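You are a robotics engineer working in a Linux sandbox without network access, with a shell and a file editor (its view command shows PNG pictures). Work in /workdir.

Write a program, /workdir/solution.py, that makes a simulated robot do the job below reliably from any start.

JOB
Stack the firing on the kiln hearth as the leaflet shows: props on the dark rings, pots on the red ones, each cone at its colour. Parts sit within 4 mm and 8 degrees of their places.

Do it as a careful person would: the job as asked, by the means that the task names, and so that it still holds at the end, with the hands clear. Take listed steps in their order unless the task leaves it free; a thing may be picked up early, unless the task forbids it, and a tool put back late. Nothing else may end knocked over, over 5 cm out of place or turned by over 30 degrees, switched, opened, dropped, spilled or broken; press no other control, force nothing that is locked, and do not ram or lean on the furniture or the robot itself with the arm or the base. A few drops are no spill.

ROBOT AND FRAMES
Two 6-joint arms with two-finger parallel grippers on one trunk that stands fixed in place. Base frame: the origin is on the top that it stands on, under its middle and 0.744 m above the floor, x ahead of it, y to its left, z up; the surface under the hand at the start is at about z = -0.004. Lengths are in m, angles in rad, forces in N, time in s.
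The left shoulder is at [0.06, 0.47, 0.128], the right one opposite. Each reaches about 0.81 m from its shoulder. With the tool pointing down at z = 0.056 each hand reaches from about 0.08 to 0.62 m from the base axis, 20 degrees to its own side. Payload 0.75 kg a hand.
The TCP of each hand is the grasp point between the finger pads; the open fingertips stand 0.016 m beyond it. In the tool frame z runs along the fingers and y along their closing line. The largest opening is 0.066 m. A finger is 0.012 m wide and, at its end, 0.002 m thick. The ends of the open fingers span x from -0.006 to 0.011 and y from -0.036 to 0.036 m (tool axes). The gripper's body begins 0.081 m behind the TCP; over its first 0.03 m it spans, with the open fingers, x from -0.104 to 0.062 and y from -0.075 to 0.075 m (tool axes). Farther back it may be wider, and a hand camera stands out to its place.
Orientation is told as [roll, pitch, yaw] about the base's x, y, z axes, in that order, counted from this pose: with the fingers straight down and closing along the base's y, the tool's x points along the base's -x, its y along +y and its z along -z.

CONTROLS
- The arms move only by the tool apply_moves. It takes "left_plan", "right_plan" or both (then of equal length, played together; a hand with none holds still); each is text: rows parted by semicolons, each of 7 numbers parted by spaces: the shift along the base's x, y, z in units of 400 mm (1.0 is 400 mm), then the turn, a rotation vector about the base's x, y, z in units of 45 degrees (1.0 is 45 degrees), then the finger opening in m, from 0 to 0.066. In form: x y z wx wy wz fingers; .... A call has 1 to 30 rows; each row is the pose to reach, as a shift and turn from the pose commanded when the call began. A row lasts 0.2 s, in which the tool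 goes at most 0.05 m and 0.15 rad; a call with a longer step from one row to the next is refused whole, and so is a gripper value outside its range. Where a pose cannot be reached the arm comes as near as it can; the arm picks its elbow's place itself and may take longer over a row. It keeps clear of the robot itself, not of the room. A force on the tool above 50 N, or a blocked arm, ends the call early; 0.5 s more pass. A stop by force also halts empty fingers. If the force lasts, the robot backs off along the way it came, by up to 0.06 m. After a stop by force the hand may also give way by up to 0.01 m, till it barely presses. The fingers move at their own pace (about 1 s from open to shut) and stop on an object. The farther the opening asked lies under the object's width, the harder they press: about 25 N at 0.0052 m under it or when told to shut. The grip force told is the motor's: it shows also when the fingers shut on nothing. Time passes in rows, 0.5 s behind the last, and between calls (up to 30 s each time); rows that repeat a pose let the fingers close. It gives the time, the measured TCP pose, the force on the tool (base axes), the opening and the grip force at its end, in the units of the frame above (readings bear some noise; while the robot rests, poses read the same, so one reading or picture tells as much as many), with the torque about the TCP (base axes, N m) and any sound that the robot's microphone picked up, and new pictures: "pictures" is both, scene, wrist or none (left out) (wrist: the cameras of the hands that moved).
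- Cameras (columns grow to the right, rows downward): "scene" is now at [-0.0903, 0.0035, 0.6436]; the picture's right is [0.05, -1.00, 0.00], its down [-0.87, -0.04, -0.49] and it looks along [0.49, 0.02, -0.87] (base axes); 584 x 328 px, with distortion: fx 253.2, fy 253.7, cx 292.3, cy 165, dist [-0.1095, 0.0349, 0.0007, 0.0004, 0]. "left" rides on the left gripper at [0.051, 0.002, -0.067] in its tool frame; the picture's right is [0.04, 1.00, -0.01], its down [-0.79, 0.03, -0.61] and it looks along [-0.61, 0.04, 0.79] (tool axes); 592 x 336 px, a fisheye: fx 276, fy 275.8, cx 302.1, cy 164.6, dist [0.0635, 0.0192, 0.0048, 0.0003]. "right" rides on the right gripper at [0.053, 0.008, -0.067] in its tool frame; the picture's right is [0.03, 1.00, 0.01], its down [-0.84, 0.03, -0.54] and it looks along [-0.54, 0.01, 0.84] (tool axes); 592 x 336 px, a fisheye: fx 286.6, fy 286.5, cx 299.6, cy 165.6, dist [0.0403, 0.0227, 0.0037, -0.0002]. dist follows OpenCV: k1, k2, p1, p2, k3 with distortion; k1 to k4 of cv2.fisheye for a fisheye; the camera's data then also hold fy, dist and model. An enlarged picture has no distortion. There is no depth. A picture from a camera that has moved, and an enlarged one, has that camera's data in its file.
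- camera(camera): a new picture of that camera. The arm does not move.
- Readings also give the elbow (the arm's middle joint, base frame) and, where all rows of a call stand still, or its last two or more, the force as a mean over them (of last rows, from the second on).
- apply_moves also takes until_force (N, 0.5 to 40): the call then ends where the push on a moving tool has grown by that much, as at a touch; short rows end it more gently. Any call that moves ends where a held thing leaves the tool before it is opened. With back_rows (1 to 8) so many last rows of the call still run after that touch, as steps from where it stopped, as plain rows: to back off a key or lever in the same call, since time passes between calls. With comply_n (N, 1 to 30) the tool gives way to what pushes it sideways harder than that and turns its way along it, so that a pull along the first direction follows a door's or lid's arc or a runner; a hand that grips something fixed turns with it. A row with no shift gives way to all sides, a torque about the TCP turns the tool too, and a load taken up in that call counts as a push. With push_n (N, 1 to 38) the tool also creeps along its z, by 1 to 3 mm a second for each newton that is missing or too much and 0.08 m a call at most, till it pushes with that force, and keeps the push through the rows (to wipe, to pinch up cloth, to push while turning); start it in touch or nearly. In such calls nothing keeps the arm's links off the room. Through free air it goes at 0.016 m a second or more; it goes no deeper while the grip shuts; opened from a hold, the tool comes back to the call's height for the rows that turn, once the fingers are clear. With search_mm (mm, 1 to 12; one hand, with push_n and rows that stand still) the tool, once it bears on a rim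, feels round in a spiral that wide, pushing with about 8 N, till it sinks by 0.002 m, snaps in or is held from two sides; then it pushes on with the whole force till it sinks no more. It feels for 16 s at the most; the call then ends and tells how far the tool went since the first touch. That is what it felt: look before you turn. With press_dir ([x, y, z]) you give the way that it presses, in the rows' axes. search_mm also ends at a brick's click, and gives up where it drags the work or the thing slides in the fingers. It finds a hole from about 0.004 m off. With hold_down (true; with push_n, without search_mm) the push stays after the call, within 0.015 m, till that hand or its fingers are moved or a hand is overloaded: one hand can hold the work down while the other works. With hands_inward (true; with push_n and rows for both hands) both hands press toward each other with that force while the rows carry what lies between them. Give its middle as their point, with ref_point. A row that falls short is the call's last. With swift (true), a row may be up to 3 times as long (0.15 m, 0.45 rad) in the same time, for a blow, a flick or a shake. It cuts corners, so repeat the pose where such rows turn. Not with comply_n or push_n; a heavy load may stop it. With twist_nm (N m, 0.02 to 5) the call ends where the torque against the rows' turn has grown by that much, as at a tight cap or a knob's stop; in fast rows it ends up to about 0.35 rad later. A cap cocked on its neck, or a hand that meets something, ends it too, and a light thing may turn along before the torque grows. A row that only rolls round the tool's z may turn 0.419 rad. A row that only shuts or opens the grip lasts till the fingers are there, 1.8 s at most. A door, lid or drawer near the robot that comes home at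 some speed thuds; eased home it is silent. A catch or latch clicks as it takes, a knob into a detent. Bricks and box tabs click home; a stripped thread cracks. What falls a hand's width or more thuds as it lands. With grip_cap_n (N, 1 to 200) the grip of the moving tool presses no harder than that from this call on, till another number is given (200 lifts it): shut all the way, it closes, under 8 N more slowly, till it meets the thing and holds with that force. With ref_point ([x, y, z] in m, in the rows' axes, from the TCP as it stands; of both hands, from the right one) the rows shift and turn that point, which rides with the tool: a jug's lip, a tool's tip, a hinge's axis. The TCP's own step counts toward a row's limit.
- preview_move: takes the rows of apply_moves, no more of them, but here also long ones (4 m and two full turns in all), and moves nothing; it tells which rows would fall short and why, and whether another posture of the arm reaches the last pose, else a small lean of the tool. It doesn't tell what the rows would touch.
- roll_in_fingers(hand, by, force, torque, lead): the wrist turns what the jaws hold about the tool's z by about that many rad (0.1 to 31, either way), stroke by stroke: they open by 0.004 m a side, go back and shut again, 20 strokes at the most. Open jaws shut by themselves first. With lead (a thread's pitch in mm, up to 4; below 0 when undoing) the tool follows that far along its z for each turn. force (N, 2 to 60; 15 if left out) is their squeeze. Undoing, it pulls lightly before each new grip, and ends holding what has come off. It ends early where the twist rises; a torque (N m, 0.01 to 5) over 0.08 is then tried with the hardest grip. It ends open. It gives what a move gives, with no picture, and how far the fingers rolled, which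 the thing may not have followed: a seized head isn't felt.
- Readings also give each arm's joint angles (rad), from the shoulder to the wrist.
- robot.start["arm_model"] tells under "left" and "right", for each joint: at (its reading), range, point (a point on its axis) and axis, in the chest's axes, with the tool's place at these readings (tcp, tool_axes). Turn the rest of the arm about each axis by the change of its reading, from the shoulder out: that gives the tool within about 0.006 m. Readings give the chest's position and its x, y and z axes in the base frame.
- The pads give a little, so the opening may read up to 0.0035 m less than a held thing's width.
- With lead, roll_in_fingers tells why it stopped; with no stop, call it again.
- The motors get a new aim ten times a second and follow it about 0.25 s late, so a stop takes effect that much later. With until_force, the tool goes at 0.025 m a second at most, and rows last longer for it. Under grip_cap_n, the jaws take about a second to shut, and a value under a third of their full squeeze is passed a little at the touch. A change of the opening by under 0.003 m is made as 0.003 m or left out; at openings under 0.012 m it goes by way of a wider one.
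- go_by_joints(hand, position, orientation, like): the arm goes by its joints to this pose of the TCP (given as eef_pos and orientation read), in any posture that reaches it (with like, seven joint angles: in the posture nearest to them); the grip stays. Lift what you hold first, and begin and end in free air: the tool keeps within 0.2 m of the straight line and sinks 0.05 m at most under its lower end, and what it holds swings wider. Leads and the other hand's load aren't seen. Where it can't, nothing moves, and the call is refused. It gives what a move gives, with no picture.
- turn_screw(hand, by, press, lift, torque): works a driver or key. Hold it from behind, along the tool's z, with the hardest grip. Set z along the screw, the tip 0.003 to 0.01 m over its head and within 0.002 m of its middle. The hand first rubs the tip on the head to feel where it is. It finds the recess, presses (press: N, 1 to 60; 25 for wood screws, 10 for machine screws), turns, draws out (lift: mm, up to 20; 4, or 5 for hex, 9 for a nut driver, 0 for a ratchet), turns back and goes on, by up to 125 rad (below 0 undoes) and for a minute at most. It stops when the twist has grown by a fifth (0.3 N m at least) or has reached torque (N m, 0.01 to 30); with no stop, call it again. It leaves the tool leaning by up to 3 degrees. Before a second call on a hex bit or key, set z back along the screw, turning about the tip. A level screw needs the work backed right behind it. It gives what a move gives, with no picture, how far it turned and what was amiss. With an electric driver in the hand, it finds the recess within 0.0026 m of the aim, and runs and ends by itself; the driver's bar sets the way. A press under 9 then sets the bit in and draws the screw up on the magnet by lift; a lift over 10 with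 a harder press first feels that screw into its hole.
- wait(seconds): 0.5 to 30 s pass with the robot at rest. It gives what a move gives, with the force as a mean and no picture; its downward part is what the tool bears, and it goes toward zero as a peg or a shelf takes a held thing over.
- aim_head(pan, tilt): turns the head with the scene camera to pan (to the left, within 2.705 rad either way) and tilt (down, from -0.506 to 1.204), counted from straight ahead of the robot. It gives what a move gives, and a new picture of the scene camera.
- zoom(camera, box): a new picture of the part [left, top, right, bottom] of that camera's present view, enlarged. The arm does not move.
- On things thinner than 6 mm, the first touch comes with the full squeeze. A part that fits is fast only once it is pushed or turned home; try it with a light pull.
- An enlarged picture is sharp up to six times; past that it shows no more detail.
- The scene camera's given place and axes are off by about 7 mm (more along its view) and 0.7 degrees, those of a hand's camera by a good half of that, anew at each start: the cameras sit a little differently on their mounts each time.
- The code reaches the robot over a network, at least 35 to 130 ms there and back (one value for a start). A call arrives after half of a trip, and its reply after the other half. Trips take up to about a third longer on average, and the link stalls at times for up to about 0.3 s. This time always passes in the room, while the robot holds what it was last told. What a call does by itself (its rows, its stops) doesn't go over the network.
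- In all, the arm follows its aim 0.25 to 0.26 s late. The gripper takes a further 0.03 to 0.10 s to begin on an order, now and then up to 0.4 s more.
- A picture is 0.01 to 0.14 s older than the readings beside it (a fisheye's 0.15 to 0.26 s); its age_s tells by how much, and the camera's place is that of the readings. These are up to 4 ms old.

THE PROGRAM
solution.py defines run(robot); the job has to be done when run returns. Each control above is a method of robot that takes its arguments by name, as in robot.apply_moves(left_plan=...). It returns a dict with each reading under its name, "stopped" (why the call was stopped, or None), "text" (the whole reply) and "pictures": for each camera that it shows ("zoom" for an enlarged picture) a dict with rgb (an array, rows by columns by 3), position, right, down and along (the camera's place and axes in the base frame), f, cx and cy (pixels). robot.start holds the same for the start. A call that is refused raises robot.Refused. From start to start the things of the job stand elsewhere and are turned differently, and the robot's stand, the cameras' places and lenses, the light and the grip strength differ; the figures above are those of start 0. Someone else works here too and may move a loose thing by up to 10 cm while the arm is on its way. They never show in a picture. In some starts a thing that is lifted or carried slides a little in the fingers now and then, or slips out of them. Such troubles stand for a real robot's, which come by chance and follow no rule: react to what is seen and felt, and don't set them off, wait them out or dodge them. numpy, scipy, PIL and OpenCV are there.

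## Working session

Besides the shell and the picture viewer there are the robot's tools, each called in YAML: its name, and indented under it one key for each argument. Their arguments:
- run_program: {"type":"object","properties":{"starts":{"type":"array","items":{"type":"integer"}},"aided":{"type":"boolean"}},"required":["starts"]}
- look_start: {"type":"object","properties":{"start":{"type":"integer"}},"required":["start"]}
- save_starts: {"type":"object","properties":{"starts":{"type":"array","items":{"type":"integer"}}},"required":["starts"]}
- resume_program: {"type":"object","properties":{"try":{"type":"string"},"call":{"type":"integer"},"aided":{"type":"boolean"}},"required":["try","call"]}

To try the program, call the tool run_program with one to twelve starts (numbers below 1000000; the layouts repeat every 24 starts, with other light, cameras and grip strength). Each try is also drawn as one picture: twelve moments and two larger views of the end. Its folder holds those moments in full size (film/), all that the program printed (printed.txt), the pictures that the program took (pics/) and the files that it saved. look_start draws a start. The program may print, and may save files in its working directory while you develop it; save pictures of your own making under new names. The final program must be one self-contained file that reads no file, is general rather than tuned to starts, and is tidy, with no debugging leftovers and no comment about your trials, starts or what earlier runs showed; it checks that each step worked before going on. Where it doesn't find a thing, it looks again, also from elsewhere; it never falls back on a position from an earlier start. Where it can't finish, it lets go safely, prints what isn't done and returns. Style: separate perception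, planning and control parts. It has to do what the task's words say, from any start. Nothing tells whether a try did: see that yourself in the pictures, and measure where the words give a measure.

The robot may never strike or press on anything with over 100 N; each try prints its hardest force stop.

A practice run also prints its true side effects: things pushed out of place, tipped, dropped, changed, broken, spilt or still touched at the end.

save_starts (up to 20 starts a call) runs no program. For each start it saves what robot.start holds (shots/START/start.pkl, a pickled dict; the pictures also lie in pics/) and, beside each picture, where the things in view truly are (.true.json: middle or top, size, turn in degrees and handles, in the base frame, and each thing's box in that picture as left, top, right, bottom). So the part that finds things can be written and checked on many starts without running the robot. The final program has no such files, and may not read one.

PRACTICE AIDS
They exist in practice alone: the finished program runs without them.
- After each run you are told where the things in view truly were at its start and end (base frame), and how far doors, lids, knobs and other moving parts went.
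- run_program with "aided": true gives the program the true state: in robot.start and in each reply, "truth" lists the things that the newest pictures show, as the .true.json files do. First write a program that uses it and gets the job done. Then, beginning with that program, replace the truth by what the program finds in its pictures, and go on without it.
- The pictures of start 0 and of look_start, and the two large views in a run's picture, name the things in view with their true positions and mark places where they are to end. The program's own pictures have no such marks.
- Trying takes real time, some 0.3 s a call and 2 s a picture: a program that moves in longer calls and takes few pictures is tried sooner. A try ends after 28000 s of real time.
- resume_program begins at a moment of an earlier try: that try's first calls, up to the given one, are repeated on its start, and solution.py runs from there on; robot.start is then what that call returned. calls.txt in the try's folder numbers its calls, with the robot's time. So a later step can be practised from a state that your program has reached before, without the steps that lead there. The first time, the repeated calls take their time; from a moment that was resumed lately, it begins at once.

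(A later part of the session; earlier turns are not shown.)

```bash
cd /workdir && cat src/40_control.py src/45_handling.py src/50_job.py
```

```text
# ======================================================================================
# Control: the cameras and the arms
# ======================================================================================

ROW_SHIFT, ROW_TURN, CALL_ROWS, CALL_TURN = 0.04, 0.115, 30, 2.0


def camera_pose(picture):
    axes = np.array([picture['right'], picture['down'], picture['along']]).T
    return pose(picture['position'], Rotation.from_matrix(axes).as_matrix())


class Camera:
    """Takes enlarged pictures, as these have no distortion."""

    def __init__(self, robot, name):
        self.robot, self.name, self.lens = robot, name, robot.start['pictures'][name]

    def pixels(self, slopes):
        """Where rays, given as x / z and y / z, lie in the camera's plain picture."""
        lens, radius = self.lens, length(slopes)[:, None] + 1e-9
        angle = np.arctan(radius) if lens['model'] == 'fisheye' else radius
        bent = angle * (1 + lens['dist'][0] * angle ** 2 + lens['dist'][1] * angle ** 4)
        return slopes * bent / radius * [lens['f'], lens['fy']] + [lens['cx'], lens['cy']]

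    def zoom(self, centre, half):
        """A view that reaches about so far to either side of a ray, with the camera's pose as read."""
        size = np.array(self.lens['rgb'].shape[1::-1])
        left, middle, right = self.pixels(np.array(centre) + [[-half, 0], [0, 0], [half, 0]])
        row = np.clip(middle[1], 20, size[1] - 20)
        rise = min(row, size[1] - row, (right[0] - left[0]) * size[1] / size[0] / 2)
        box = [np.clip(left[0], 0, size[0] - 40), row - rise, np.clip(right[0], 40, size[0]), row + rise]
        picture = self.robot.zoom(camera=self.name, box=[round(edge) for edge in box])['pictures']['zoom']
        return View(picture['rgb'], picture['f'], (picture['cx'], picture['cy']), camera_pose(picture))

    def frame(self, camera, points, margin, aspect=1.0):
        """A view of points and a margin around them, from a known camera pose."""
        local = apply(inverse(camera), points)
        depth = np.maximum(local[:, 2:], 0.04)
        low, high = ((local[:, :2] - margin) / depth).min(0), ((local[:, :2] + margin) / depth).max(0)
        low, high = np.clip([low, high], -1.4, 1.4)
        view = self.zoom((low + high) / 2, max(*(high - low) * [1, aspect] / 2, 0.15))
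        view.camera = camera
        return view


class Head:
    """The scene camera, which is aimed at the table once and then stays."""

    def __init__(self, robot):
        robot.aim_head(pan=0.0, tilt=1.08)
        self.camera = Camera(robot, 'scene')
        self.pose = camera_pose(robot.camera(camera='scene')['pictures']['scene'])
        self.downward = inverse(self.pose) @ pose(self.pose[:3, 3], LOOKING_DOWN)

    def survey(self):
        """The whole table in one sharp view, as if the camera looked straight down."""
        tiles = [self.camera.zoom(centre, 0.34) for centre in product((-0.55, 0, 0.55), (-0.36, 0, 0.34))]
        for tile in tiles:
            tile.camera = self.pose
        x, y, z = self.pose[:3, 3]
        return merge(tiles, self.pose @ self.downward, 750, np.array([y - 0.7, x - 0.85]) / z,
                     np.array([y + 0.66, x + 0.1]) / z)

    def look(self, points, margin):
        return self.camera.frame(self.pose, points, margin, 1.8)

    def glance(self):
        """The whole table in one coarse view."""
        view = self.camera.zoom((0, 0), 1.0)
        view.camera = self.pose
        return view


class Arm:
    """One arm with its gripper and its camera.

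    Friction leaves each joint short of its command, on the side that it comes from. So the
    commands lead by that lag, and what remains of it after a move is remembered for the next."""

    def __init__(self, robot, name, side):
        self.robot, self.name, self.side, self.state = robot, name, side, robot.start
        self.nominal = self.linkage = Linkage(pose((0.06, side * 0.47, 0.128)))
        self.rest = pose((0.3, side * 0.5, 0.28), pointing(0, 0))
        self.camera, self.white = Camera(robot, name), None
        self.mount = inverse(self.reading) @ camera_pose(self.camera.lens)
        self.command, self.in_step, self.opening = self.reading, False, WIDEST
        self.rising, self.lag_errors = np.zeros(6, int), np.zeros((2, 6))

    @property
    def reading(self):
        rotation = Rotation.from_euler('xyz', self.state[f'{self.name}_orientation']).as_matrix()
        return pose(self.state[f'{self.name}_eef_pos'], rotation @ pointing(0, 0))

    @property
    def angles(self):
        return self.nominal.angles(self.reading)

    @property
    def hand(self):
        """Where the hand truly is."""
        return self.linkage.hand(self.angles)

    @property
    def gap(self):
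        return self.state[f'{self.name}_opening']

    @property
    def holds(self):
        return self.opening == 0 and self.gap > 2 * MM

    def look(self, points, margin):
        return self.camera.frame(self.hand @ self.mount, points, margin)

    def send(self, commands):
        """Play rows of joint commands, in as many calls as it takes."""
        hands = self.nominal.hand(np.array(commands))
        while len(hands):
            steps = step_between(self.command, hands[:CALL_ROWS])
            steps = steps[np.maximum.accumulate(length(steps[:, 3:])) < CALL_TURN]
            rows = np.c_[steps[:, :3] / 0.4, steps[:, 3:] / (45 * DEG), np.full(len(steps), self.opening)]
            plan = '; '.join(' '.join(f'{value:.6f}' for value in row) for row in rows)
            self.state = self.robot.apply_moves(**{f'{self.name}_plan': plan})
            self.command, hands = hands[len(steps) - 1], hands[len(steps):]
            if self.state['stopped']:
                self.command, self.in_step = self.reading, False
                raise Trouble(f'the {self.name} arm was stopped: {self.state["stopped"]}')

    def eased(self, start, goal, pace=1.0):
        """Rows of joint angles that start and end gently."""
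        hands = self.nominal.hand(np.linspace(start, goal, 21))
        rates = 20 * step_between(hands[:-1], hands[1:])
        rows = max(length(rates[:, :3]).max() / ROW_SHIFT, length(rates[:, 3:]).max() / ROW_TURN) / pace
        ticks = np.arange(int(np.ceil(rows + min(2.5, 2.5 * rows + 0.5)))) + 0.5
        speeds = np.minimum(np.minimum(ticks, ticks[::-1]) / 2.5, 1)
        return start + np.r_[0, np.cumsum(speeds) / speeds.sum(), 1][:, None] * (goal - start)

    def lag(self, path):
        """By how much the readings will exceed the commands along a path."""
        shoulder, forearm = path[:, 1], path[:, 1] + path[:, 2]
        weight = 0.459 * np.sin(shoulder + 0.196) + 0.3 * np.sin(forearm) + 0.084 * np.sin(forearm + path[:, 4])
        falling = np.array([2.3, 8, 12, 2.8, 4.5, 4.5]) + np.outer(weight, [0, 61, 0, 0, 0, 0])
        rising = np.array([-2.7, -6, -3, -2.4, -3, -3.5]) + np.outer(weight, [0, 20, 0, 0, 0, 0])
        return np.where(self.rising, rising, falling) / 1000 + self.lag_errors[self.rising, range(6)]

    def glide(self, goal, pace=1.0):
        """Move the joints together to a goal, through free air."""
        start = self.angles
        moving = np.abs(goal - start) * LEVERS > 0.25 * MM
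        self.rising = np.where(moving, goal > start, self.rising)
        path = self.eased(start, goal, pace)
        self.send(np.where(moving, path - self.lag(path), self.nominal.angles(self.command)))
        errors = self.lag_errors[self.rising, range(6)] + 0.25 * moving * (self.angles - goal)
        self.lag_errors[self.rising, range(6)] = np.clip(errors, -0.02, 0.02)

    def reach(self, hand):
        """Bring the hand slowly to a pose nearby."""
        goal = self.linkage.angles(hand)
        if leeway(goal) < -0.1 or np.abs(goal - self.angles).max() > 1:
            raise Trouble(f'the {self.name} hand cannot get there')
        self.glide(goal, 0.4)

    def shift(self, offset):
        self.send(self.nominal.angles(shifted(self.command, np.outer([0.5, 1], offset))))

    def steer(self, point, target, way, tolerance, brink=0.0):
        """Lead a point of the hand along a direction to a target, in steps that keep it in line.

        It waits to be in line within a tolerance before the brink, which lies so far short of the
        target, and it gives up where it meets something. Returns what is left of the way."""
        error, unspent, patience = target - apply(self.hand, point), 0.0, 1.0
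        for _ in range(30):
            ahead = error @ way
            if ahead < 0.8 * MM or unspent > (1.2 * MM if ahead < 2.2 * MM else 5 * MM):
                break
            aside, to_brink = error - ahead * way, ahead - brink
            if length(aside) < patience * tolerance or not -MM < to_brink < 6 * MM:
                advance = max(0.45 * to_brink, 1.5 * MM)
            else:
                advance, patience = max(0.45 * (to_brink - 3 * MM), 0), 1.2 * patience
            self.shift(0.9 * aside + advance * way)
            error = target - apply(self.hand, point)
            progress = ahead - error @ way
            unspent = 0.0 if progress > 0.7 * MM else unspent + advance
        return error

    def spread(self, opening):
        """Move the fingers alone."""
        self.opening = min(opening, WIDEST)
        self.send([self.nominal.angles(self.command)] * 3)

    def withdraw(self):
        """Go to the rest pose from any pose in free air."""
        angles = np.delete(self.state[f'{self.name}_joint angles'], 2) * [-self.side, 1, 1, -self.side, 1, -self.side]
        if angles[2] < 0.3:
            # With the wrist at its stop, an overstretched elbow can only bend the right way.
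            cocked = np.r_[angles[:4], 2.21, angles[5]]
            self.send(self.eased(angles, cocked, 0.3))
            self.send(self.eased(cocked, np.r_[cocked[0], cocked[1] - 0.3, 0.7, cocked[3:]], 0.4))
        self.state = self.robot.go_by_joints(hand=self.name, position=self.rest[:3, 3].tolist(), orientation=[0, 0, 0])
        self.in_step = length(self.reading[:3, 3] - self.rest[:3, 3]) < 0.03
        self.command = self.rest if self.in_step else self.reading
        if not self.in_step:
            raise Trouble(f'the {self.name} arm did not get to its rest')
def outline_points(things):
    return np.concatenate([apply(thing.pose, thing.shape.hull) for thing in things])


class Handler:
    """Takes parts up and puts them down with one arm, watched by that arm's camera."""

    def __init__(self, arm, world, planner):
        self.arm, self.world, self.planner = arm, world, planner
        self.part = self.grip = None
        self.close_in = False

    def travel(self, hand):
        arm, load = self.arm, None
        if self.part:
            hull, skin = self.part.shape.hull, self.part.shape.skin
            load = apply(inverse(self.grip), np.r_[hull[::1 + len(hull) // 40], skin[::2]])
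        for angles in self.planner.route(arm, hand, max(arm.opening, arm.gap), load, [self.part]):
            arm.glide(angles)

    def finder(self, view, *sought):
        return Finder(view, None, self.world.besides(*sought) + fingers_at(self.arm.hand, self.arm.gap))

    def spot(self, part, reach):
        """Correct the place of a part that is about to be taken."""
        view = self.arm.look(outline_points([part]), 0.02)
        seen = self.finder(view, part).near([part], reach, 1.5 * MM, 0.005 if tilt_of(part.pose) < DEG else 0.05)
        if seen.score < FOUND:
            self.world.forget(part)
            raise Trouble(f'the {part.kind.name} is not where it was')
        part.pose = seen.pose

    def pick(self, part, grip):
        arm = self.arm
        arm.opening = self.planner.opening(part)
        self.travel(backed(part.pose @ grip, STAND_OFF))
        self.spot(part, 0.012)
        self.close_in = True
        arm.reach(backed(part.pose @ grip, 0.3 * STAND_OFF))
        self.spot(part, 0.004)
        hand = part.pose @ grip
        if length(arm.steer(PINCH, apply(hand, PINCH), hand[:3, 2], 1.5 * MM)) > 4.5 * MM:
            raise Trouble(f'the fingers do not get around the {part.kind.name}')
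        held = inverse(arm.hand) @ part.pose
        held[1, 3] -= apply(held @ grip, PINCH)[1]
        arm.spread(0)
        if abs(arm.gap - self.planner.width(part)) > 5 * MM:
            raise Trouble(f'the fingers did not shut on the {part.kind.name}')
        self.part, self.grip = part, inverse(held)
        arm.reach(shifted(arm.hand, HOVER * UP))

    def inspect(self, goal, base):
        """See how the part is held over its goal; returns the goal as it is seen."""
        arm, part = self.arm, self.part
        part.pose = arm.hand @ inverse(self.grip)
        if not arm.holds:
            raise Trouble(f'the {part.kind.name} has slipped out')
        shown = [part, replace(part, pose=goal)] + ([base] if base and base.kind in SMALL_KINDS else [])
        view = arm.look(outline_points(shown), 0.025)
        seen = self.finder(view, part).held(part, arm.hand)
        if seen.score < 0.5:
            raise Trouble(f'the {part.kind.name} is not to be seen in the fingers')
        part.pose, self.grip = seen.pose, inverse(seen.pose) @ arm.hand
        if base:
            return self.finder(view, base).displacement([base], goal[:3, 3], 3 * MM, MM, 0.01)[0] @ goal
        return goal

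    def place(self, goal, base):
        """Put the part on a base, or into it; without a base, on the table."""
        arm, part = self.arm, self.part
        depth = {HOLDER: HOLDER_TOP - SOCKET_FLOOR, JAR: LID_PLUG}.get(base and base.kind, 0) * MM * self.world.scale
        tolerance = 0.6 * MM if depth else MM if base else 4 * MM
        goal = self.planner.release(arm, part, self.grip, [goal])
        self.travel(shifted(goal @ self.grip, (depth + HOVER) * UP))
        aim = self.inspect(goal, base)
        for _ in range(8):
            arm.reach(shifted(aim @ self.grip, 0.014 * UP))
            aim = self.inspect(goal, base)
            left = arm.steer(inverse(self.grip)[:3, 3], aim[:3, 3], -UP, tolerance, depth)
            if -left[2] < 3 * MM and (depth or length(left[:2]) < 1.8 * tolerance):
                return self.let_go(goal)
        raise Trouble(f'the {part.kind.name} does not go into its place')

    def let_go(self, goal):
        part, self.part = self.part, None
        part.pose = goal
        self.arm.spread(self.planner.opening(part))

    def set_down(self):
        """Lower the part onto a free spot of the table until it touches."""
        goal = self.planner.refuge(self.arm, self.part, self.grip)
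        self.travel(shifted(goal @ self.grip, 2 * HOVER * UP))
        self.arm.steer(inverse(self.grip)[:3, 3], goal[:3, 3] - 2 * MM * UP, -UP, 5 * MM)
        self.let_go(goal)

    def retire(self):
        """Go back to rest with empty fingers, from wherever the work has stopped."""
        arm = self.arm
        if self.part and arm.holds:
            self.set_down()
        elif self.part:
            self.part.pose = arm.hand @ inverse(self.grip)
            self.world.forget(self.part)
            self.part = None
        elif arm.holds:
            arm.spread(arm.gap + 0.017)
        if self.close_in:
            hand, self.close_in = arm.hand, False
            for distance in (0.3 * STAND_OFF, STAND_OFF):
                if leeway(arm.linkage.angles(backed(hand, distance))) > -0.1:
                    arm.reach(backed(hand, distance))
        self.travel(arm.rest)
        if not arm.in_step:
            arm.withdraw()

    def carry_out(self, move):
        try:
            self.pick(move.part, move.grip)
            self.place(move.goal, move.seat and self.world.base(move.seat))
        finally:
            self.retire()
# ======================================================================================
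# The job
# ======================================================================================

# Where the left hand looks at the hearth from: yaw, distance, height and lean.
VANTAGES = [(-2.0, 0.3, 0.2, 0.3), (-1.6, 0.12, 0.17, -0.1), (-1.2, 0.3, 0.16, 0.55), (-0.6, 0.1, 0.15, 0.0),
            (0.1, 0.12, 0.16, 0.2), (-0.3, 0.15, 0.25, 0.5), (-2.7, 0.05, 0.24, -0.15)]
MOST_MOVES, MOST_SETBACKS = 70, 5


class Job:
    def __init__(self, robot):
        self.troubles = (Trouble, robot.Refused)
        self.arms = [Arm(robot, 'left', 1), Arm(robot, 'right', -1)]
        for arm in self.arms:
            arm.withdraw()
        self.head = Head(robot)
        view = self.head.survey()
        self.world = World(view)
        self.head.pose = view.camera @ inverse(self.head.downward)
        self.glance = self.head.glance()
        self.planner = Planner(self.world, self.arms)
        self.handlers = {arm: Handler(arm, self.world, self.planner) for arm in self.arms}

    def calibrate(self):
        sightings, mounts = {}, {}
        for arm in self.arms:
            sightings[arm], mounts[arm] = self.sight(arm)
        models, hearth, scale = calibrate(self.world, self.arms, sightings, mounts)
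        for arm, model in zip(self.arms, models):
            arm.linkage, arm.mount = model
        self.head.pose = self.glance.camera = self.world.rescale(hearth, scale)(self.head.pose)

    def sight(self, arm):
        """Look at the hearth from several sides with a hand's camera."""
        hearth, sightings, mounts, whites = self.world.hearth, [], [], []
        for yaw, *stance in VANTAGES:
            hand = self.planner.vantage(arm, hearth.middle, arm.side * yaw, *stance)
            if hand is None:
                continue
            self.handlers[arm].travel(hand)
            view = arm.camera.zoom((0, -0.1), 1.0)
            fingers = fingers_at(inverse(arm.mount), arm.gap)
            view.camera, support = locate_camera(view, [hearth] + self.world.parts,
                                                 [(finger.shape, finger.pose) for finger in fingers], 0.22)
            mounts.append(locate_mount(view, arm.mount, arm.gap))
            if support > 0.5:
                sightings.append(Sighting(arm.angles, inverse(hearth.pose) @ view.camera))
                fingers = fingers_at(view.camera @ inverse(arm.mount), arm.gap)
                whites.append(Finder(view, screens=fingers).colour(hearth))
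        self.handlers[arm].retire()
        if len(sightings) < 3:
            raise Trouble(f'the {arm.name} camera does not make out the hearth')
        arm.white = np.median([white for white in whites if white is not None], 0)
        return sightings, [mount for mount in mounts if mount is not None]

    def take_stock(self):
        """Find anew where everything is."""
        world, view = self.world, self.head.survey()
        world.revise(view, world.loose())
        self.review(world.uppermost())
        world.discover(view, world.white)
        self.glance = self.head.glance()

    def review(self, parts):
        if parts:
            self.world.revise(self.head.look(outline_points(parts), 0.03), parts)

    def check(self, moved=None):
        """See where a part has got to, and whether any other has stirred meanwhile."""
        world, count = self.world, len(self.world.parts)
        self.review([moved] if moved in world.loose() else world.uppermost())
        before, self.glance = self.glance, self.head.glance()
        others = [part for part in world.loose() if part is not moved]
        if len(world.parts) < count or any(has_stirred(part, before, self.glance) for part in others):
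            self.take_stock()

    def stack(self):
        self.check()
        setbacks = 0
        for _ in range(MOST_MOVES):
            seats = self.world.pending()
            if not seats:
                return
            try:
                move = self.planner.rescue(seats) or self.planner.next_move(seats)
                self.handlers[move.arm].carry_out(move)
                self.check(move.part)
                setbacks = 0
            except self.troubles as trouble:
                setbacks += 1
                if setbacks > MOST_SETBACKS:
                    raise
                print(f'Looking again: {trouble}.')
                self.take_stock()
        raise Trouble('the parts do not stay in their places')


def run(robot):
    job = Job(robot)
    job.calibrate()
    job.stack()
```

```bash
cd /workdir && cat dev/debug.py dev/logs.py dev/geo.py dev/dry.py; ls dev runs
```

```text
# ---- development hooks (not part of the final program) ----
import pickle as _pk, time as _tm, traceback as _tb
np.set_printoptions(precision=2, suppress=True, linewidth=220)
class _D: job = None; n = 0; t = 0; notes = None; log = None; truth = None; k = 0; replay = False; pic = 0
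def note(*a):
    print('[%d t%.0f c%.0f]' % (_D.n, _D.t, _tm.process_time()), *a, file=_D.notes, flush=True)
def _strip(r):
    r = dict(r); r['pictures'] = {c: {k: v for k, v in p.items() if k != 'rgb'} for c, p in (r.get('pictures') or {}).items()}; return r
def _snap():
    j = _D.job; w = j and j.world
    if not w: return None
    return dict(scale=w.scale, white=w.white, backdrop=w.backdrop, hearth=w.hearth.pose, leaflet=(w.leaflet.shape.half[0] * 2000, w.leaflet.pose),
                parts=[(p.kind.name, p.pose, p.score) for p in w.parts], rack=[(p.kind.name, p.pose) for p in w.rack], head=j.head.pose,
                arms=[dict(shoulder=a.linkage.shoulder, offsets=a.linkage.offsets, mount=a.mount, white=a.white, state=_strip(a.state)) for a in j.arms])
class _Rec:
    def __init__(s, r): s.r = r; s.start = r.start; s.Refused = r.Refused; _pk.dump((0, 'start', {}, _strip(r.start), None), _D.log)
    def __getattr__(s, name):
        def call(**k):
            _D.n += 1; r = getattr(s.r, name)(**k); _D.t = r.get('t', _D.t)
            if r.get('truth'): _D.truth = r['truth']
            if name == 'zoom': _D.pic = _D.n
            _pk.dump((_D.n, name, k, _strip(r), _snap() if name == 'zoom' else None), _D.log); _D.log.flush()
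            extra = [l for l in r['text'].split('\n') if name != 'zoom' and name != 'camera' and not l.startswith(('t:', 'left_', 'right_', 'chest', 'head')) and 'joints allow' not in l]
            if r.get('stopped') or extra: note('  !!', r.get('stopped'), str(extra)[:200])
            return r
        return call
def _hook(owner, name, after=None, before=None):
    glob = isinstance(owner, dict); f = owner[name] if glob else getattr(owner, name)
    def g(*a, **k):
        b = before(*a, **k) if before else None
        r = f(*a, **k)
        if after: after(r, b, *a, **k)
        return r
    if glob: owner[name] = g
    else: setattr(owner, name, g)
def _st(a, b): s = step_between(a, b); return '%s %s' % ((s[:3] * 1000).round(1), (s[3:] / DEG).round(1))
def _draw(f, things):
    v = f.view
    if v.size[0] > 700: return
    if not hasattr(v, 'im'): v.im = v.rgb[..., ::-1].copy()
    for t in things:
        o = f.outline(t).match(2.5); m = np.abs(o.misses(f.to_camera @ t.pose))
        for p, e, w in zip(o.expected, m, o.weights): cv2.circle(v.im, tuple(np.round(p * 16).astype(int)), 10, (0, 255, 0) if e < 1.5 and w > 0.3 else (0, 0, 255), -1, cv2.LINE_AA, 4)
    cv2.putText(v.im, str(_D.pic), (5, 20), 0, 0.7, (255, 255, 0), 2); cv2.imwrite('o%04d.jpg' % _D.pic, v.im, [1, 88])
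def _pp(T): return '%s yaw %.0f tilt %.0f' % ((T[:3, 3] * 1000).round(1), yaw_of(T) / DEG, tilt_of(T) / DEG)
_hook(Finder, 'near', lambda r, b, f, g, *a, **k: f.white is None and not k and f.view.size[0] < 700 and (note('  near', r.kind.name, '%.2f' % r.score, _st(g[0].pose, r.pose)), _draw(f, [r])))
_hook(Finder, 'held', lambda r, b, f, t, h: (note('  held', r.kind.name, '%.2f' % r.score, _st(t.pose, r.pose)), _draw(f, [r])))
_hook(World, 'revise', lambda r, b, w, v, parts: [_draw(Finder(v, None, w.besides(p)), [p]) for p in parts])
_hook(Finder, 'displacement', lambda r, b, f, th, pv, *a, **k: (note('  base', th[0].kind.name, '%.2f' % r[1], _st(pose(pv), r[0] @ pose(pv))), _draw(f, [replace(t, pose=r[0] @ t.pose) for t in th])))
_hook(globals(), 'locate_camera', lambda r, b, v, *a: note('  cam %.2f' % r[1], _st(v.camera, r[0])))
_hook(globals(), 'locate_mount', lambda r, b, v, m, o: note('  mount', None if r is None else (apply(inverse(r), PINCH) - apply(inverse(m), PINCH)) * 1000))
def _cal(r, b, w, arms, S, M):
    note('calibrated scale %.4f -> %.4f' % (w.scale, r[2]), 'hearth', _pp(r[1]))
    for a, (l, m) in zip(arms, r[0]):
        e = np.array([step_between(l.hand(s.angles), r[1] @ pose(s.camera[:3, 3] * r[2] / w.scale, s.camera[:3, :3]) @ inverse(m)) for s in S[a]]) * 1000
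        note(' ', a.name, len(e), 'off', l.offsets * 1000, 'base', _st(a.nominal.shoulder, l.shoulder), 'pinch', (apply(inverse(m), PINCH) - apply(inverse(a.mount), PINCH)) * 1000, 'res', length(e[:, :3]).round(1), length(e[:, 3:]).round(0))
_hook(globals(), 'calibrate', _cal)
_hook(Arm, 'glide', lambda r, b, a, goal, *x, **k: note('    glide %.0fmm' % (1000 * length(b[:3, 3] - a.linkage.hand(goal)[:3, 3])), ((a.hand - a.linkage.hand(goal))[:3, 3] * 1000).round(1), 'at', (a.hand[:3, 3] * 1000).round(), 'gap %.1f' % (a.gap * 1000)), lambda a, *x, **k: a.hand)
def _steer0(a, p, t, w, *x): _D.st = [(p, t, w)]; _shift(None, None, a, None)
def _shift(r, b, a, o):
    p, t, w = _D.st[0]; e = t - apply(a.hand, p); _D.st.append('%.1f/%.1f' % (e @ w * 1000, 1000 * length(e - e @ w * w)))
_hook(Arm, 'shift', _shift)
_hook(Arm, 'steer', lambda r, b, *a: note('  steer', *_D.st[1:]), _steer0)
_hook(Arm, 'spread', lambda r, b, a, o: note('  spread %.1f -> %.1f force %.0f' % (o * 1000, a.gap * 1000, a.state[a.name + '_grip_force']), _st(b, a.hand)), lambda a, o: a.hand)
_hook(Handler, 'carry_out', None, lambda j, m: note('MOVE', m.part.kind.name, m.arm.name, 'seat' if m.seat else 'ASIDE', 'cost %.1f' % m.cost, 'lean %.0f' % (np.arcsin(-m.grip[2, 0]) / DEG), 'from', _pp(m.part.pose), 'to', _pp(m.goal)))
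_hook(Job, 'review', lambda r, b, j, parts: note('REVIEW', *['%s %s %.2f %s;' % (p.kind.name, '' if p in j.world.parts else 'LOST', p.score, ''.join('%.1f/%.1f' % (j.world.misfit(s)[0] * 1000, j.world.misfit(s)[1] / DEG) for s in j.world.seats if j.world.occupant(s) is p)) for p in parts]))
_hook(Handler, 'inspect', lambda r, b, h, g, base: setattr(_D, 'aim', r))
_hook(Handler, 'let_go', None, lambda h, g: setattr(_D, 'rel', (h.part, (h.arm.hand @ inverse(h.grip))[:3, 3], g[:3, 3], getattr(_D, 'aim', g)[:3, 3])))
_hook(Job, 'check', lambda r, b, j, m=None: m and note('PUT', m.kind.name.split()[-1], int(m not in j.world.loose()), *['%.2f' % v for p in (_D.rel[1], _D.rel[3], m.pose[:3, 3]) for v in (p - _D.rel[2]) * 1000]))
_hook(Job, 'take_stock', lambda r, b, j: note('STOCK missing', [k.name for k in j.world.missing()], 'new', [(p.kind.name, _pp(p.pose), round(p.score, 2)) for p in j.world.parts if p not in b]), lambda j: list(j.world.parts))
_hook(globals(), 'has_stirred', lambda r, b, t, *a: r and note('STIRRED', t.kind.name, _pp(t.pose)))
_hook(World, 'forget', lambda r, b, w, p: note('FORGET', p.kind.name, _pp(p.pose)))
_hook(Job, '__init__', lambda r, b, j, robot: setattr(_D, 'job', j))
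_hook(World, '__init__', lambda r, b, w, v: note('WORLD missing', [k.name for k in w.missing()]))
_hook(Trouble, '__init__', lambda r, b, t, m: note('TROUBLE', m))
_run = run
def run(robot):
    _D.notes = open('notes.txt', 'w'); _D.log = open('log.pkl', 'wb')
    try: _run(_Rec(robot))
    except Exception: note(_tb.format_exc()); print('CRASH', _tb.format_exc()[-300:])
    finally:
        _pk.dump((_D.n, 'end', {}, {}, _snap()), _D.log); _D.log.close(); note('END'); print('calls', _D.n, 'cpu %.0f' % _tm.process_time())
from dry import *
import glob,json
def load(run):
    f=open(f'/workdir/runs/{run}/log.pkl','rb'); L=[]
    while True:
        try: L.append(pickle.load(f))
        except EOFError: return L
def reading(r,h): return pose(r[h+'_eef_pos'],Rotation.from_euler('xyz',r[h+'_orientation']).as_matrix()@pointing(0,0))
def joints(r,h): s=1 if h=='left' else -1; return np.delete(r[h+'_joint angles'],2)*[-s,1,1,-s,1,-s]
def moves(L,h):
    side=1 if h=='left' else -1; K=Linkage(pose((0.06,side*0.47,0.128))); cmd=None; out=[]
    for n,name,k,r,_ in L:
        if name=='go_by_joints' and k['hand']==h: cmd=pose(k['position'],pointing(0,0))
        if name=='apply_moves' and h+'_plan' in k and cmd is not None:
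            rows=np.array([[float(v) for v in x.split()] for x in k[h+'_plan'].split(';')]); C=np.array([nudged(cmd,x[:6]*([0.4]*3+[45*DEG]*3)) for x in rows]); cmd=C[-1]
            out.append(dict(n=n,c=K.angles(cmd),rows=K.angles(C),q=joints(r,h),e=K.angles(reading(r,h)),T=reading(r,h),F=K.hand(joints(r,h)),o=rows[-1,6],gap=r[h+'_opening'],r=r))
            if r['stopped']: cmd=reading(r,h)
    return out
class Pic:
    def __init__(s,n,cam,meta,file,snap): s.n,s.cam,s.meta,s.file,s.snap=n,cam,meta,file,snap
    def view(s): return viewof(dict(s.meta,rgb=cv2.imread(s.file)[...,::-1].copy()))
def pics(run):
    Z=[x for x in load(run) if x[1]=='zoom']; F=sorted(glob.glob(f'/workdir/runs/{run}/pics/*_zoom.png'),key=lambda f:int(f.split('/')[-1].split('_')[0]))
    return [Pic(n,k['camera'],r['pictures']['zoom'],f,s) for (n,_,k,r,s),f in zip(Z,F)]
def survey(P,i=0,head=None):
    V=[p.view() for p in P[i:i+9]]; read=V[0].camera; down=inverse(read)@pose(read[:3,3],LOOKING_DOWN); head=read if head is None else head
    for v in V: v.camera=head
    x,y,z=head[:3,3]; return merge(V,head@down,750,np.array([y-0.7,x-0.85])/z,np.array([y+0.66,x+0.1])/z)
from sol import *
import pickle
def camof(c): 
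    R=np.array([c['right'],c['down'],c['along']]).T; u,_,vt=np.linalg.svd(R); return pose(c['position'],u@vt)
def viewof(c): return View(c['rgb'],c['f'],(c['cx'],c['cy']),camof(c))
def zooms(log,tag): return [r['pictures']['zoom'] for n,k,r in log if k.get('tag')==tag]
def draw(view,items,scale=1,crop=None):
    im=cv2.resize(view.rgb[...,::-1],None,fx=scale,fy=scale,interpolation=cv2.INTER_CUBIC)
    allp=[]
    for o,T in items:
        px=(view.pixels(apply(T,o.points))+0.5)*scale-0.5; m=np.abs(o.misses(T)); allp+=list(px)
        for p,e,w in zip(px,m,o.weights): cv2.circle(im,tuple(np.round(p*16).astype(int)),12,(0,255,0) if e<1.5 and w>0.3 else (0,0,255),-1,cv2.LINE_AA,4)
    if crop:
        allp=np.array(allp); c=(allp.min(0)+allp.max(0))/2; im=cv2.getRectSubPix(im,(crop,crop),tuple(map(float,c)))
    return im
G=dict(px=102.5,py=44.,pr=14.8,cx=38.,cy=36.,cr=23.4,hl=290.,hw=170.,hh=30.,vx=63.6,vr=20.4,sx=27.2,sw=23.,sl=44.,jx=73.6,jr=26.6,ox=-81.4,ow=41.,ol=109.,W=125.,px2=102.5,T=9.)
def rings(g,z): return [(circle(g['pr'],z,x,y),UP,1.6) for x,y in((g['px2'],0),(-g['px'],g['py']),(-g['px'],-g['py']))]
def hearth(g):
    z=g['hh']; top=rectangle(g['hl'],g['hw'],z)
    return Shape([],[(top,UP,0)]+rings(g,z)+[(circle(g['cr'],z,a*g['cx'],b*g['cy'],40),UP,1.6) for a in(-1,1) for b in(-1,1)],block(rectangle(g['hl'],g['hw'],0),top),spacing=9.1)
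def shelf(g,marks):
    T=g['T']; top=rectangle(240,g['W'],T); holes=[rectangle(g['sw'],g['sl'],T,a*g['sx']) for a in(-1,1)]
    return Shape(block(top*[1,1,0],top)[:-1],marks+[(h,UP,0) for h in holes+[top]],pierced(top,holes,0)+[f for h in holes for f in walls(h,h*[1,1,0])],spacing=7.3)
def beige(g): return shelf(g,rings(g,g['T'])+[(circle(g['vr'],g['T'],a*g['vx'],0,40),UP,1.6) for a in(-1,1)])
def grey(g): return shelf(g,[(circle(g['jr'],g['T'],g['jx'],0,40),UP,1.6),(rectangle(g['ow'],g['ol'],g['T'],g['ox']),UP,1.6)])
def S(s): return np.diag([s,s,s,1.])
def geofit(g,keys,groups,iters=(8,4,3,2,2),sig=2.0):
    """groups: dict(items=[(view,builder,screens?)],fn=values->placements,x,spread)"""
    g=dict(g); g0=dict(g)
    for reach in iters:
        B={b for gr in groups for _,b in gr['items']}; sh={b:b(g) for b in B}
        D={}
        for b in B:
            D[b]=[]
            class Rec(dict):
                def __getitem__(s,k): used.add(k); return dict.__getitem__(s,k)
            used=set(); b(Rec(g))
            for k in keys:
                if k not in used: D[b].append(sh[b].points*0); continue
                for e in(1e-3,-1e-3):
                    p=b({**g,k:g[k]+e}).points
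                    if p.shape==sh[b].points.shape: D[b].append((p-sh[b].points)/e); break
        H=np.eye(len(keys))/sig**2; r=np.array([g[k]-g0[k] for k in keys])/sig**2; soft=max(reach/3,0.7)
        for gr in groups:
            for _ in range(2):
                O=[Outline(v,sh[b],T,limit=600).match(reach) for (v,b),T in zip(gr['items'],gr['fn'](gr['x']))]
                gr['x']=adjust(O,gr['fn'],gr['x'],gr['spread'],soft)
            gr['O']=O; Ts=gr['fn'](gr['x'])
            f=lambda x:np.concatenate([o.misses(T) for o,T in zip(O,gr['fn'](x))]); now=f(gr['x'])
            Jx=np.stack([(f(gr['x']+1e-3*row)-now)/1e-3 for row in np.diag(gr['spread'])],1); Jg=[]
            for o,T,(v,b) in zip(O,Ts,gr['items']):
                idx=np.array([np.argmin(length(sh[b].points-p)) for p in o.points],int); base=v.pixels(apply(T,o.points))
                Jg.append(np.stack([((v.pixels(apply(T,o.points+0.01*d[idx]))-base)*o.across).sum(1)/0.01 for d in D[b]],1))
            Jg=np.vstack(Jg); w=np.concatenate([o.weights for o in O])/(1+(now/soft)**2)**2/(2*soft)**2
            A=Jx.T@(Jx*w[:,None])+np.eye(Jx.shape[1]); C=Jx.T@(Jg*w[:,None])
            H+=Jg.T@(Jg*w[:,None])-C.T@np.linalg.solve(A,C); r+=Jg.T@(w*now); gr['K']=np.linalg.solve(A,C)
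        d=-np.linalg.solve(H,r)
        for k,e in zip(keys,d): g[k]+=e
        for gr in groups: gr['x']=gr['x']-gr['spread']*(gr['K']@d)
    print(' '.join('%s=%.2f(%.2f)'%(k,g[k],e) for k,e in zip(keys,np.sqrt(np.diag(np.linalg.inv(H))))))
    return g
def mosaic(cs,f=800.):
    lo=np.array([-0.9,-0.56]); size=np.round(np.array([1.8,1.1])*f).astype(int); acc=np.zeros((size[1],size[0],3),'f4'); W=np.zeros((size[1],size[0]),'f4')
    for c in cs:
        k=f/c['f']; M=np.float32([[k,0,-lo[0]*f-k*c['cx']],[0,k,-lo[1]*f-k*c['cy']]]); h,w=c['rgb'].shape[:2]
        wt=np.outer(np.minimum(np.arange(h),np.arange(h)[::-1]),np.minimum(np.arange(w),np.arange(w)[::-1])).astype('f4')
        wt=cv2.warpAffine(wt,M,tuple(size)); acc+=cv2.warpAffine(c['rgb'],M,tuple(size),flags=cv2.INTER_CUBIC,borderMode=cv2.BORDER_REPLICATE)*wt[...,None]; W+=wt
    return View(np.uint8(acc/np.maximum(W,1e-6)[...,None]+0.5),f,-lo*f,camof(cs[-1]))
G.update(px=102.,px2=102.,pr=14.6,cr=23.,hl=290.,hh=43.,vx=63.,vr=20.,sx=27.,sw=24.,jx=74.,jr=26.,ox=-80.,ow=40.,ol=110.)
G.update(p_r=12.8,p_b=5.5,p_c=0.8,p_h=50.,p_t=66., c_r=21.,c_h=40.,c_i=18.,c_g=16.5,c_gz=4.,c_z=14.,c_r1=20.5,
 j_r=24.,j_h=38.,j_i=20.5,j_g=21.5,j_gz=4.,j_z=10., v_r=18.,v_g=14.,v_gz=4.,v_z1=15.,v_z2=30.,v_n=9.,v_z3=44.,v_z4=50.,v_n2=8.5,v_l=10.5,v_h=56.,v_i=8.5,
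 l_r=25.,l_z1=7.,l_z2=10.,l_z3=13.,l_k=7.,l_h=27.,l_t=5.5,l_z4=25.,
 k_d=16.,k_b=18.,k_f=12.,k_h=13.,k_x0=-7.,k_x1=6.5,k_w=8.,k_H=53.,k_X0=-7.,k_X1=-4.,k_W=1.8,
 h_w=36.,h_l=106.,h_h=13.,h_p=34.,h_d=19.,h_b=21.,h_f=15.,h_x=0.,h_z=6.,t_x=14.,t_w=5.,t_l=16.)
def band(r,z): c=circle(r+0.05,z); return (c,unit(c*[1,1,0])+[0,0,-0.3],0)
def prop(g,h): r,c=g['p_r'],g['p_c']; return Shape(lathe([(0,0),(r,0),(r,h-c),(r-c,h),(g['p_b'],h),(g['p_b'],0)]),spacing=2.23)
def short(g): return prop(g,g['p_h'])
def tall(g): return prop(g,g['p_t'])
def cup(g): return Shape(lathe([(0,g['c_gz']),(g['c_g'],g['c_gz']),(g['c_r1'],g['c_z']),(g['c_r'],g['c_h']-.8),(g['c_r']-.8,g['c_h']),(g['c_i'],g['c_h']),(g['c_i'],14),(13,5),(0,4.9)]),spacing=2.53)
def jar(g): return Shape(lathe([(0,g['j_gz']),(g['j_g'],g['j_gz']),(g['j_r'],g['j_z']),(g['j_r'],g['j_h']-1),(g['j_r']-1,g['j_h']),(g['j_i'],g['j_h']),(g['j_i'],10),(16,5),(0,4.9)]),spacing=2.53)
def vase(g): return Shape(lathe([(0,g['v_gz']),(g['v_g'],g['v_gz']),(g['v_r'],g['v_z1']),(g['v_r'],g['v_z2']),(g['v_n'],g['v_z3']),(g['v_n2'],g['v_z4']),(g['v_l'],g['v_h']),(g['v_i'],g['v_h']),(6,48),(6,8)]),spacing=2.23)
def lid(g): return Shape(lathe([(0,g['l_z1']),(g['l_r'],g['l_z1']),(g['l_r'],g['l_z2']),(g['l_k'],g['l_z3']),(g['l_k'],g['l_z4']),(g['l_t'],g['l_h']),(0,g['l_h'])]),spacing=2.03)
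def cone(g):
    tri=lambda a,b,w,z:np.array([[a,-w,z],[b,0,z],[a,w,z]])
    return Shape(block(trapezium(g['k_d'],g['k_b'],g['k_f'],0),trapezium(g['k_d'],g['k_b'],g['k_f'],g['k_h']))+block(tri(g['k_x0'],g['k_x1'],g['k_w'],g['k_h']),tri(g['k_X0'],g['k_X1'],g['k_W'],g['k_H'])),spacing=1.03)
def holder(g):
    z=g['h_h']; top=rectangle(g['h_w'],g['h_l'],z); holes=[trapezium(g['h_d'],g['h_b'],g['h_f'],z,g['h_x'],a*g['h_p']) for a in(-1,0,1)]; low=lambda h:h*[1,1,0]+[0,0,g['h_z']]
    return Shape(walls(top*[1,1,0],top)+[top],[(h,UP,0) for h in holes]+[(rectangle(g['t_w'],g['t_l'],z,g['t_x'],a*g['h_p']),UP,0) for a in(-1,0,1)],spacing=2.03)
def holder2(g):
    z=g['h_h']; top=rectangle(g['h_w'],g['h_l'],z); holes=[trapezium(g['h_d'],g['h_b'],g['h_f'],z,g['h_x'],a*g['h_p']) for a in(-1,0,1)]; low=lambda h:h*[1,1,0]+[0,0,g['h_z']]
    return Shape(block(top*[1,1,0],top)[:-1],[(h,UP,0) for h in holes+[top]+[low(h) for h in holes]]+[(rectangle(g['t_w'],g['t_l'],z,g['t_x'],a*g['h_p']),UP,0) for a in(-1,0,1)],pierced(top,holes,1),spacing=2.03)
def coarse(em,shape,Ts,reach):
    best=(-1,)
    for T in Ts:
        sc,sh=em.slide(Outline(em.view,shape,T,limit=150),reach); i=np.unravel_index(sc.argmax(),sc.shape)
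        if sc[i]>best[0]: best=(sc[i],T,sh[i])
    return best

G.update(p_r=13.,p_b=5.9,p_c=1.,c_i=17.3,c_g=17.9,c_gz=5.,c_f=16.,c_r1=20.5,j_i=20.,j_g=22.,j_gz=4.,j_f=20.,j_z=10.,v_g=15.,v_gz=5.,v_f=13.,v_z1=14.,v_z2=31.,v_n=10.3,v_n2=10.,v_l=12.,v_i=10.2,v_h=56.5,
 l_z1=7.,l_z2=10.,l_z3=14.,l_k=7.3,l_k2=7.5,l_t=6.,k_d=16.57,k_h=13.57,k_x0=-7.3,k_x1=7.3,k_w=7.6,k_H=54.,k_X0=1.5,k_X1=5.5,k_W=2.,h_h=13.2,h_d=19.5,h_b=21.6,h_f=14.75,h_z=7.7,t_x=13.7)
def prop(g,h): r,c=g['p_r'],g['p_c']; return Shape(lathe([(0,0.5),(r,0.5),(r,h-c),(g['p_b'],h),(g['p_b'],1)]),spacing=2.23)
def cup(g): return Shape(lathe([(0,g['c_gz']),(g['c_g'],g['c_gz']),(g['c_r1'],g['c_z']),(g['c_r'],g['c_h']-.8),(g['c_i'],g['c_h']),(g['c_i'],14)]),plain=lathe([(g['c_i'],14),(13,6),(0,6)]),spacing=2.53)
def jar(g): return Shape(lathe([(0,g['j_gz']),(g['j_g'],g['j_gz']),(g['j_r'],g['j_z']),(g['j_r'],g['j_h']-.8),(g['j_i'],g['j_h']),(g['j_i'],10)]),plain=lathe([(g['j_i'],10),(16,6),(0,6)]),spacing=2.53)
def vase(g): return Shape(lathe([(0,g['v_gz']),(g['v_g'],g['v_gz']),(g['v_r'],g['v_z1']),(g['v_r'],g['v_z2']),(g['v_n'],g['v_z3']),(g['v_n2'],g['v_z4']),(g['v_l'],g['v_h']-.7),(g['v_i'],g['v_h']),(7,48),(7,8)]),spacing=2.23)
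def lid(g): return Shape(lathe([(0,g['l_z1']),(g['l_r'],g['l_z1']),(g['l_r'],g['l_z2']),(g['l_k'],g['l_z3']),(g['l_k2'],g['l_z4']),(g['l_t'],g['l_h']),(0,g['l_h'])]),spacing=2.03)
"""Dry run of the planner on surveyed layouts, no robot."""
from geo import *; import sys,time,os
np.set_printoptions(precision=3,suppress=True,linewidth=200)
KINDS={k.name:k for k in SHELVES+SMALL_KINDS}
def world_of(d):
    w=World.__new__(World); w.scale=d['scale']; w.white=d['white']; w.backdrop=d['backdrop']; w.shapes={k:k.build(w.scale) for k in (HEARTH,)+SHELVES+SMALL_KINDS}
    w.hearth=Thing(HEARTH,w.shapes[HEARTH],d['hearth']); w.leaflet=Thing(LEAFLET,leaflet_shape(d['leaflet'][0]),d['leaflet'][1])
    w.parts=[Thing(KINDS[n],w.shapes[KINDS[n]],T,s) for n,T,s in d['parts']]; w.rack=[Thing(KINDS[n],w.shapes[KINDS[n]],T) for n,T in d['rack']]
    w.last_seen={}; w.steps=leaflet_steps(); w.seats=[s for st in w.steps for s in st]; return w
def layout(s):
    f=f'/workdir/dev/world{s}.pkl'
    if not os.path.exists(f):
        log=pickle.load(open(f'/workdir/runs/007_start{s}/log.pkl','rb')); V=[viewof(c) for c in zooms(log,'tile')]
        c=V[0].camera[:3,3]; M=merge(V,pose(c,LOOKING_DOWN),750,np.array([c[1]-0.7,c[0]-0.85])/c[2],np.array([c[1]+0.66,c[0]+0.1])/c[2]); w=World(M); print(s,'missing',[k.name for k in w.missing()])
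        pickle.dump(dict(scale=w.scale,white=w.white,backdrop=w.backdrop,hearth=w.hearth.pose,leaflet=(w.leaflet.shape.half[0]*2000,w.leaflet.pose),parts=[(p.kind.name,p.pose,p.score) for p in w.parts],rack=[(p.kind.name,p.pose) for p in w.rack]),open(f,'wb'))
    return world_of(pickle.load(open(f,'rb')))
class Fake:
    def __init__(s,name,side): s.name=name; s.side=side; s.linkage=s.nominal=Linkage(pose((0.06,side*0.47,0.128))); s.hand=s.rest=pose((0.3,side*0.5,0.28),pointing(0,0)); s.opening=s.gap=0.066; s.n=[]
    @property
    def angles(s): return s.linkage.angles(s.hand)
    def glide(s,q,*a,**k): s.hand=s.linkage.hand(q); s.n.append(round(s.hand[2,3]*100))
def dry(w,verbose):
    j=Job.__new__(Job); j.world=w; j.arms=[Fake('left',1),Fake('right',-1)]; P=j.planner=Planner(w,j.arms); out=[]
    nv=[sum(P.vantage(a,w.hearth.middle,a.side*y,*st) is not None for y,*st in VANTAGES) for a in j.arms]
    try:
      for step in w.steps:
        for _ in range(14):
            seats=j.unfilled(step)
            if not seats: break
            t0=time.time(); m=P.rescue(seats) or P.next_move(seats); t1=time.time(); a=m.arm; a.n=[]; a.opening=a.gap=P.opening(m.part); out.append(m); p0=m.part.pose[:2,3]
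            j.travel(a,backed(m.part.pose@m.grip,STAND_OFF)); a.hand=shifted(m.part.pose@m.grip,HOVER*UP); a.opening=a.gap=P.width(m.part); a.n.append('|')
            g=P.release(a,m.part,m.grip,m.goal); j.travel(a,shifted(g@m.grip,HOVER*UP),m.part,m.grip); m.part.pose=g; a.opening=P.opening(m.part); a.hand=backed(g@m.grip,STAND_OFF); a.n.append('|'); j.travel(a,a.rest)
            if verbose: print('%-12s %-5s %-5s cost %5.1f lean %3.0f'%(m.part.kind.name,a.name,'seat' if m.seat else 'aside',m.cost,np.arcsin(-m.grip[2,0])/DEG),p0,g[:2,3],'%.1fs %.1fs'%(t1-t0,time.time()-t1),*a.n)
        else: raise Trouble('loop')
    except Trouble as t: print('TROUBLE',t,out and out[-1].part.kind.name)
    return nv,len(out),[(m.part.kind.name,round(m.cost)) for m in out if m.cost>(12 if m.seat else 22)]
if __name__=='__main__':
    for s in map(int,sys.argv[1:]): t=time.time(); print(s,*dry(layout(s),len(sys.argv)==2),'%.0fs'%(time.time()-t))
dev:
an1.py
an2.py
arm.pkl
arm1.py
arm2.py
arm3.py
base.py
cal.pkl
cal2.pkl
cal3.pkl
debug.py
det.pkl
dry.py
exp1.py
exp2.py
exp3.py
fing.py
fit1.py
fit2.py
fit3.py
fit4.py
g.pkl
g2.pkl
geo.py
kin.py
lag.py
logs.py
mount.pkl
plot.py
rect.py
sol.py
t1.py
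t10.py
t2.py
t3.py
t4.py
t5.py
t6.py
t7.py
t8.py
t9.py
world0.pkl
world1.pkl
world10.pkl
world11.pkl
world2.pkl
world3.pkl
world4.pkl
world5.pkl
world6.pkl
world7.pkl
world8.pkl
zstat.py

runs:
002_start0
003_start0
004_start0
005_start0
005_start1
005_start3
006_start0
007_start0
007_start1
007_start10
007_start11
007_start2
007_start3
007_start4
007_start5
007_start6
007_start7
007_start8
007_start9
008_start0
009_start0
009_start1
009_start2
009_start9
010_start9
011_start9
012_start0
013_start0
014_start0
015_start0
016_start0
016_start1
017_start0
017_start1
018_start11
018_start2
018_start3
018_start4
018_start5
018_start9
```

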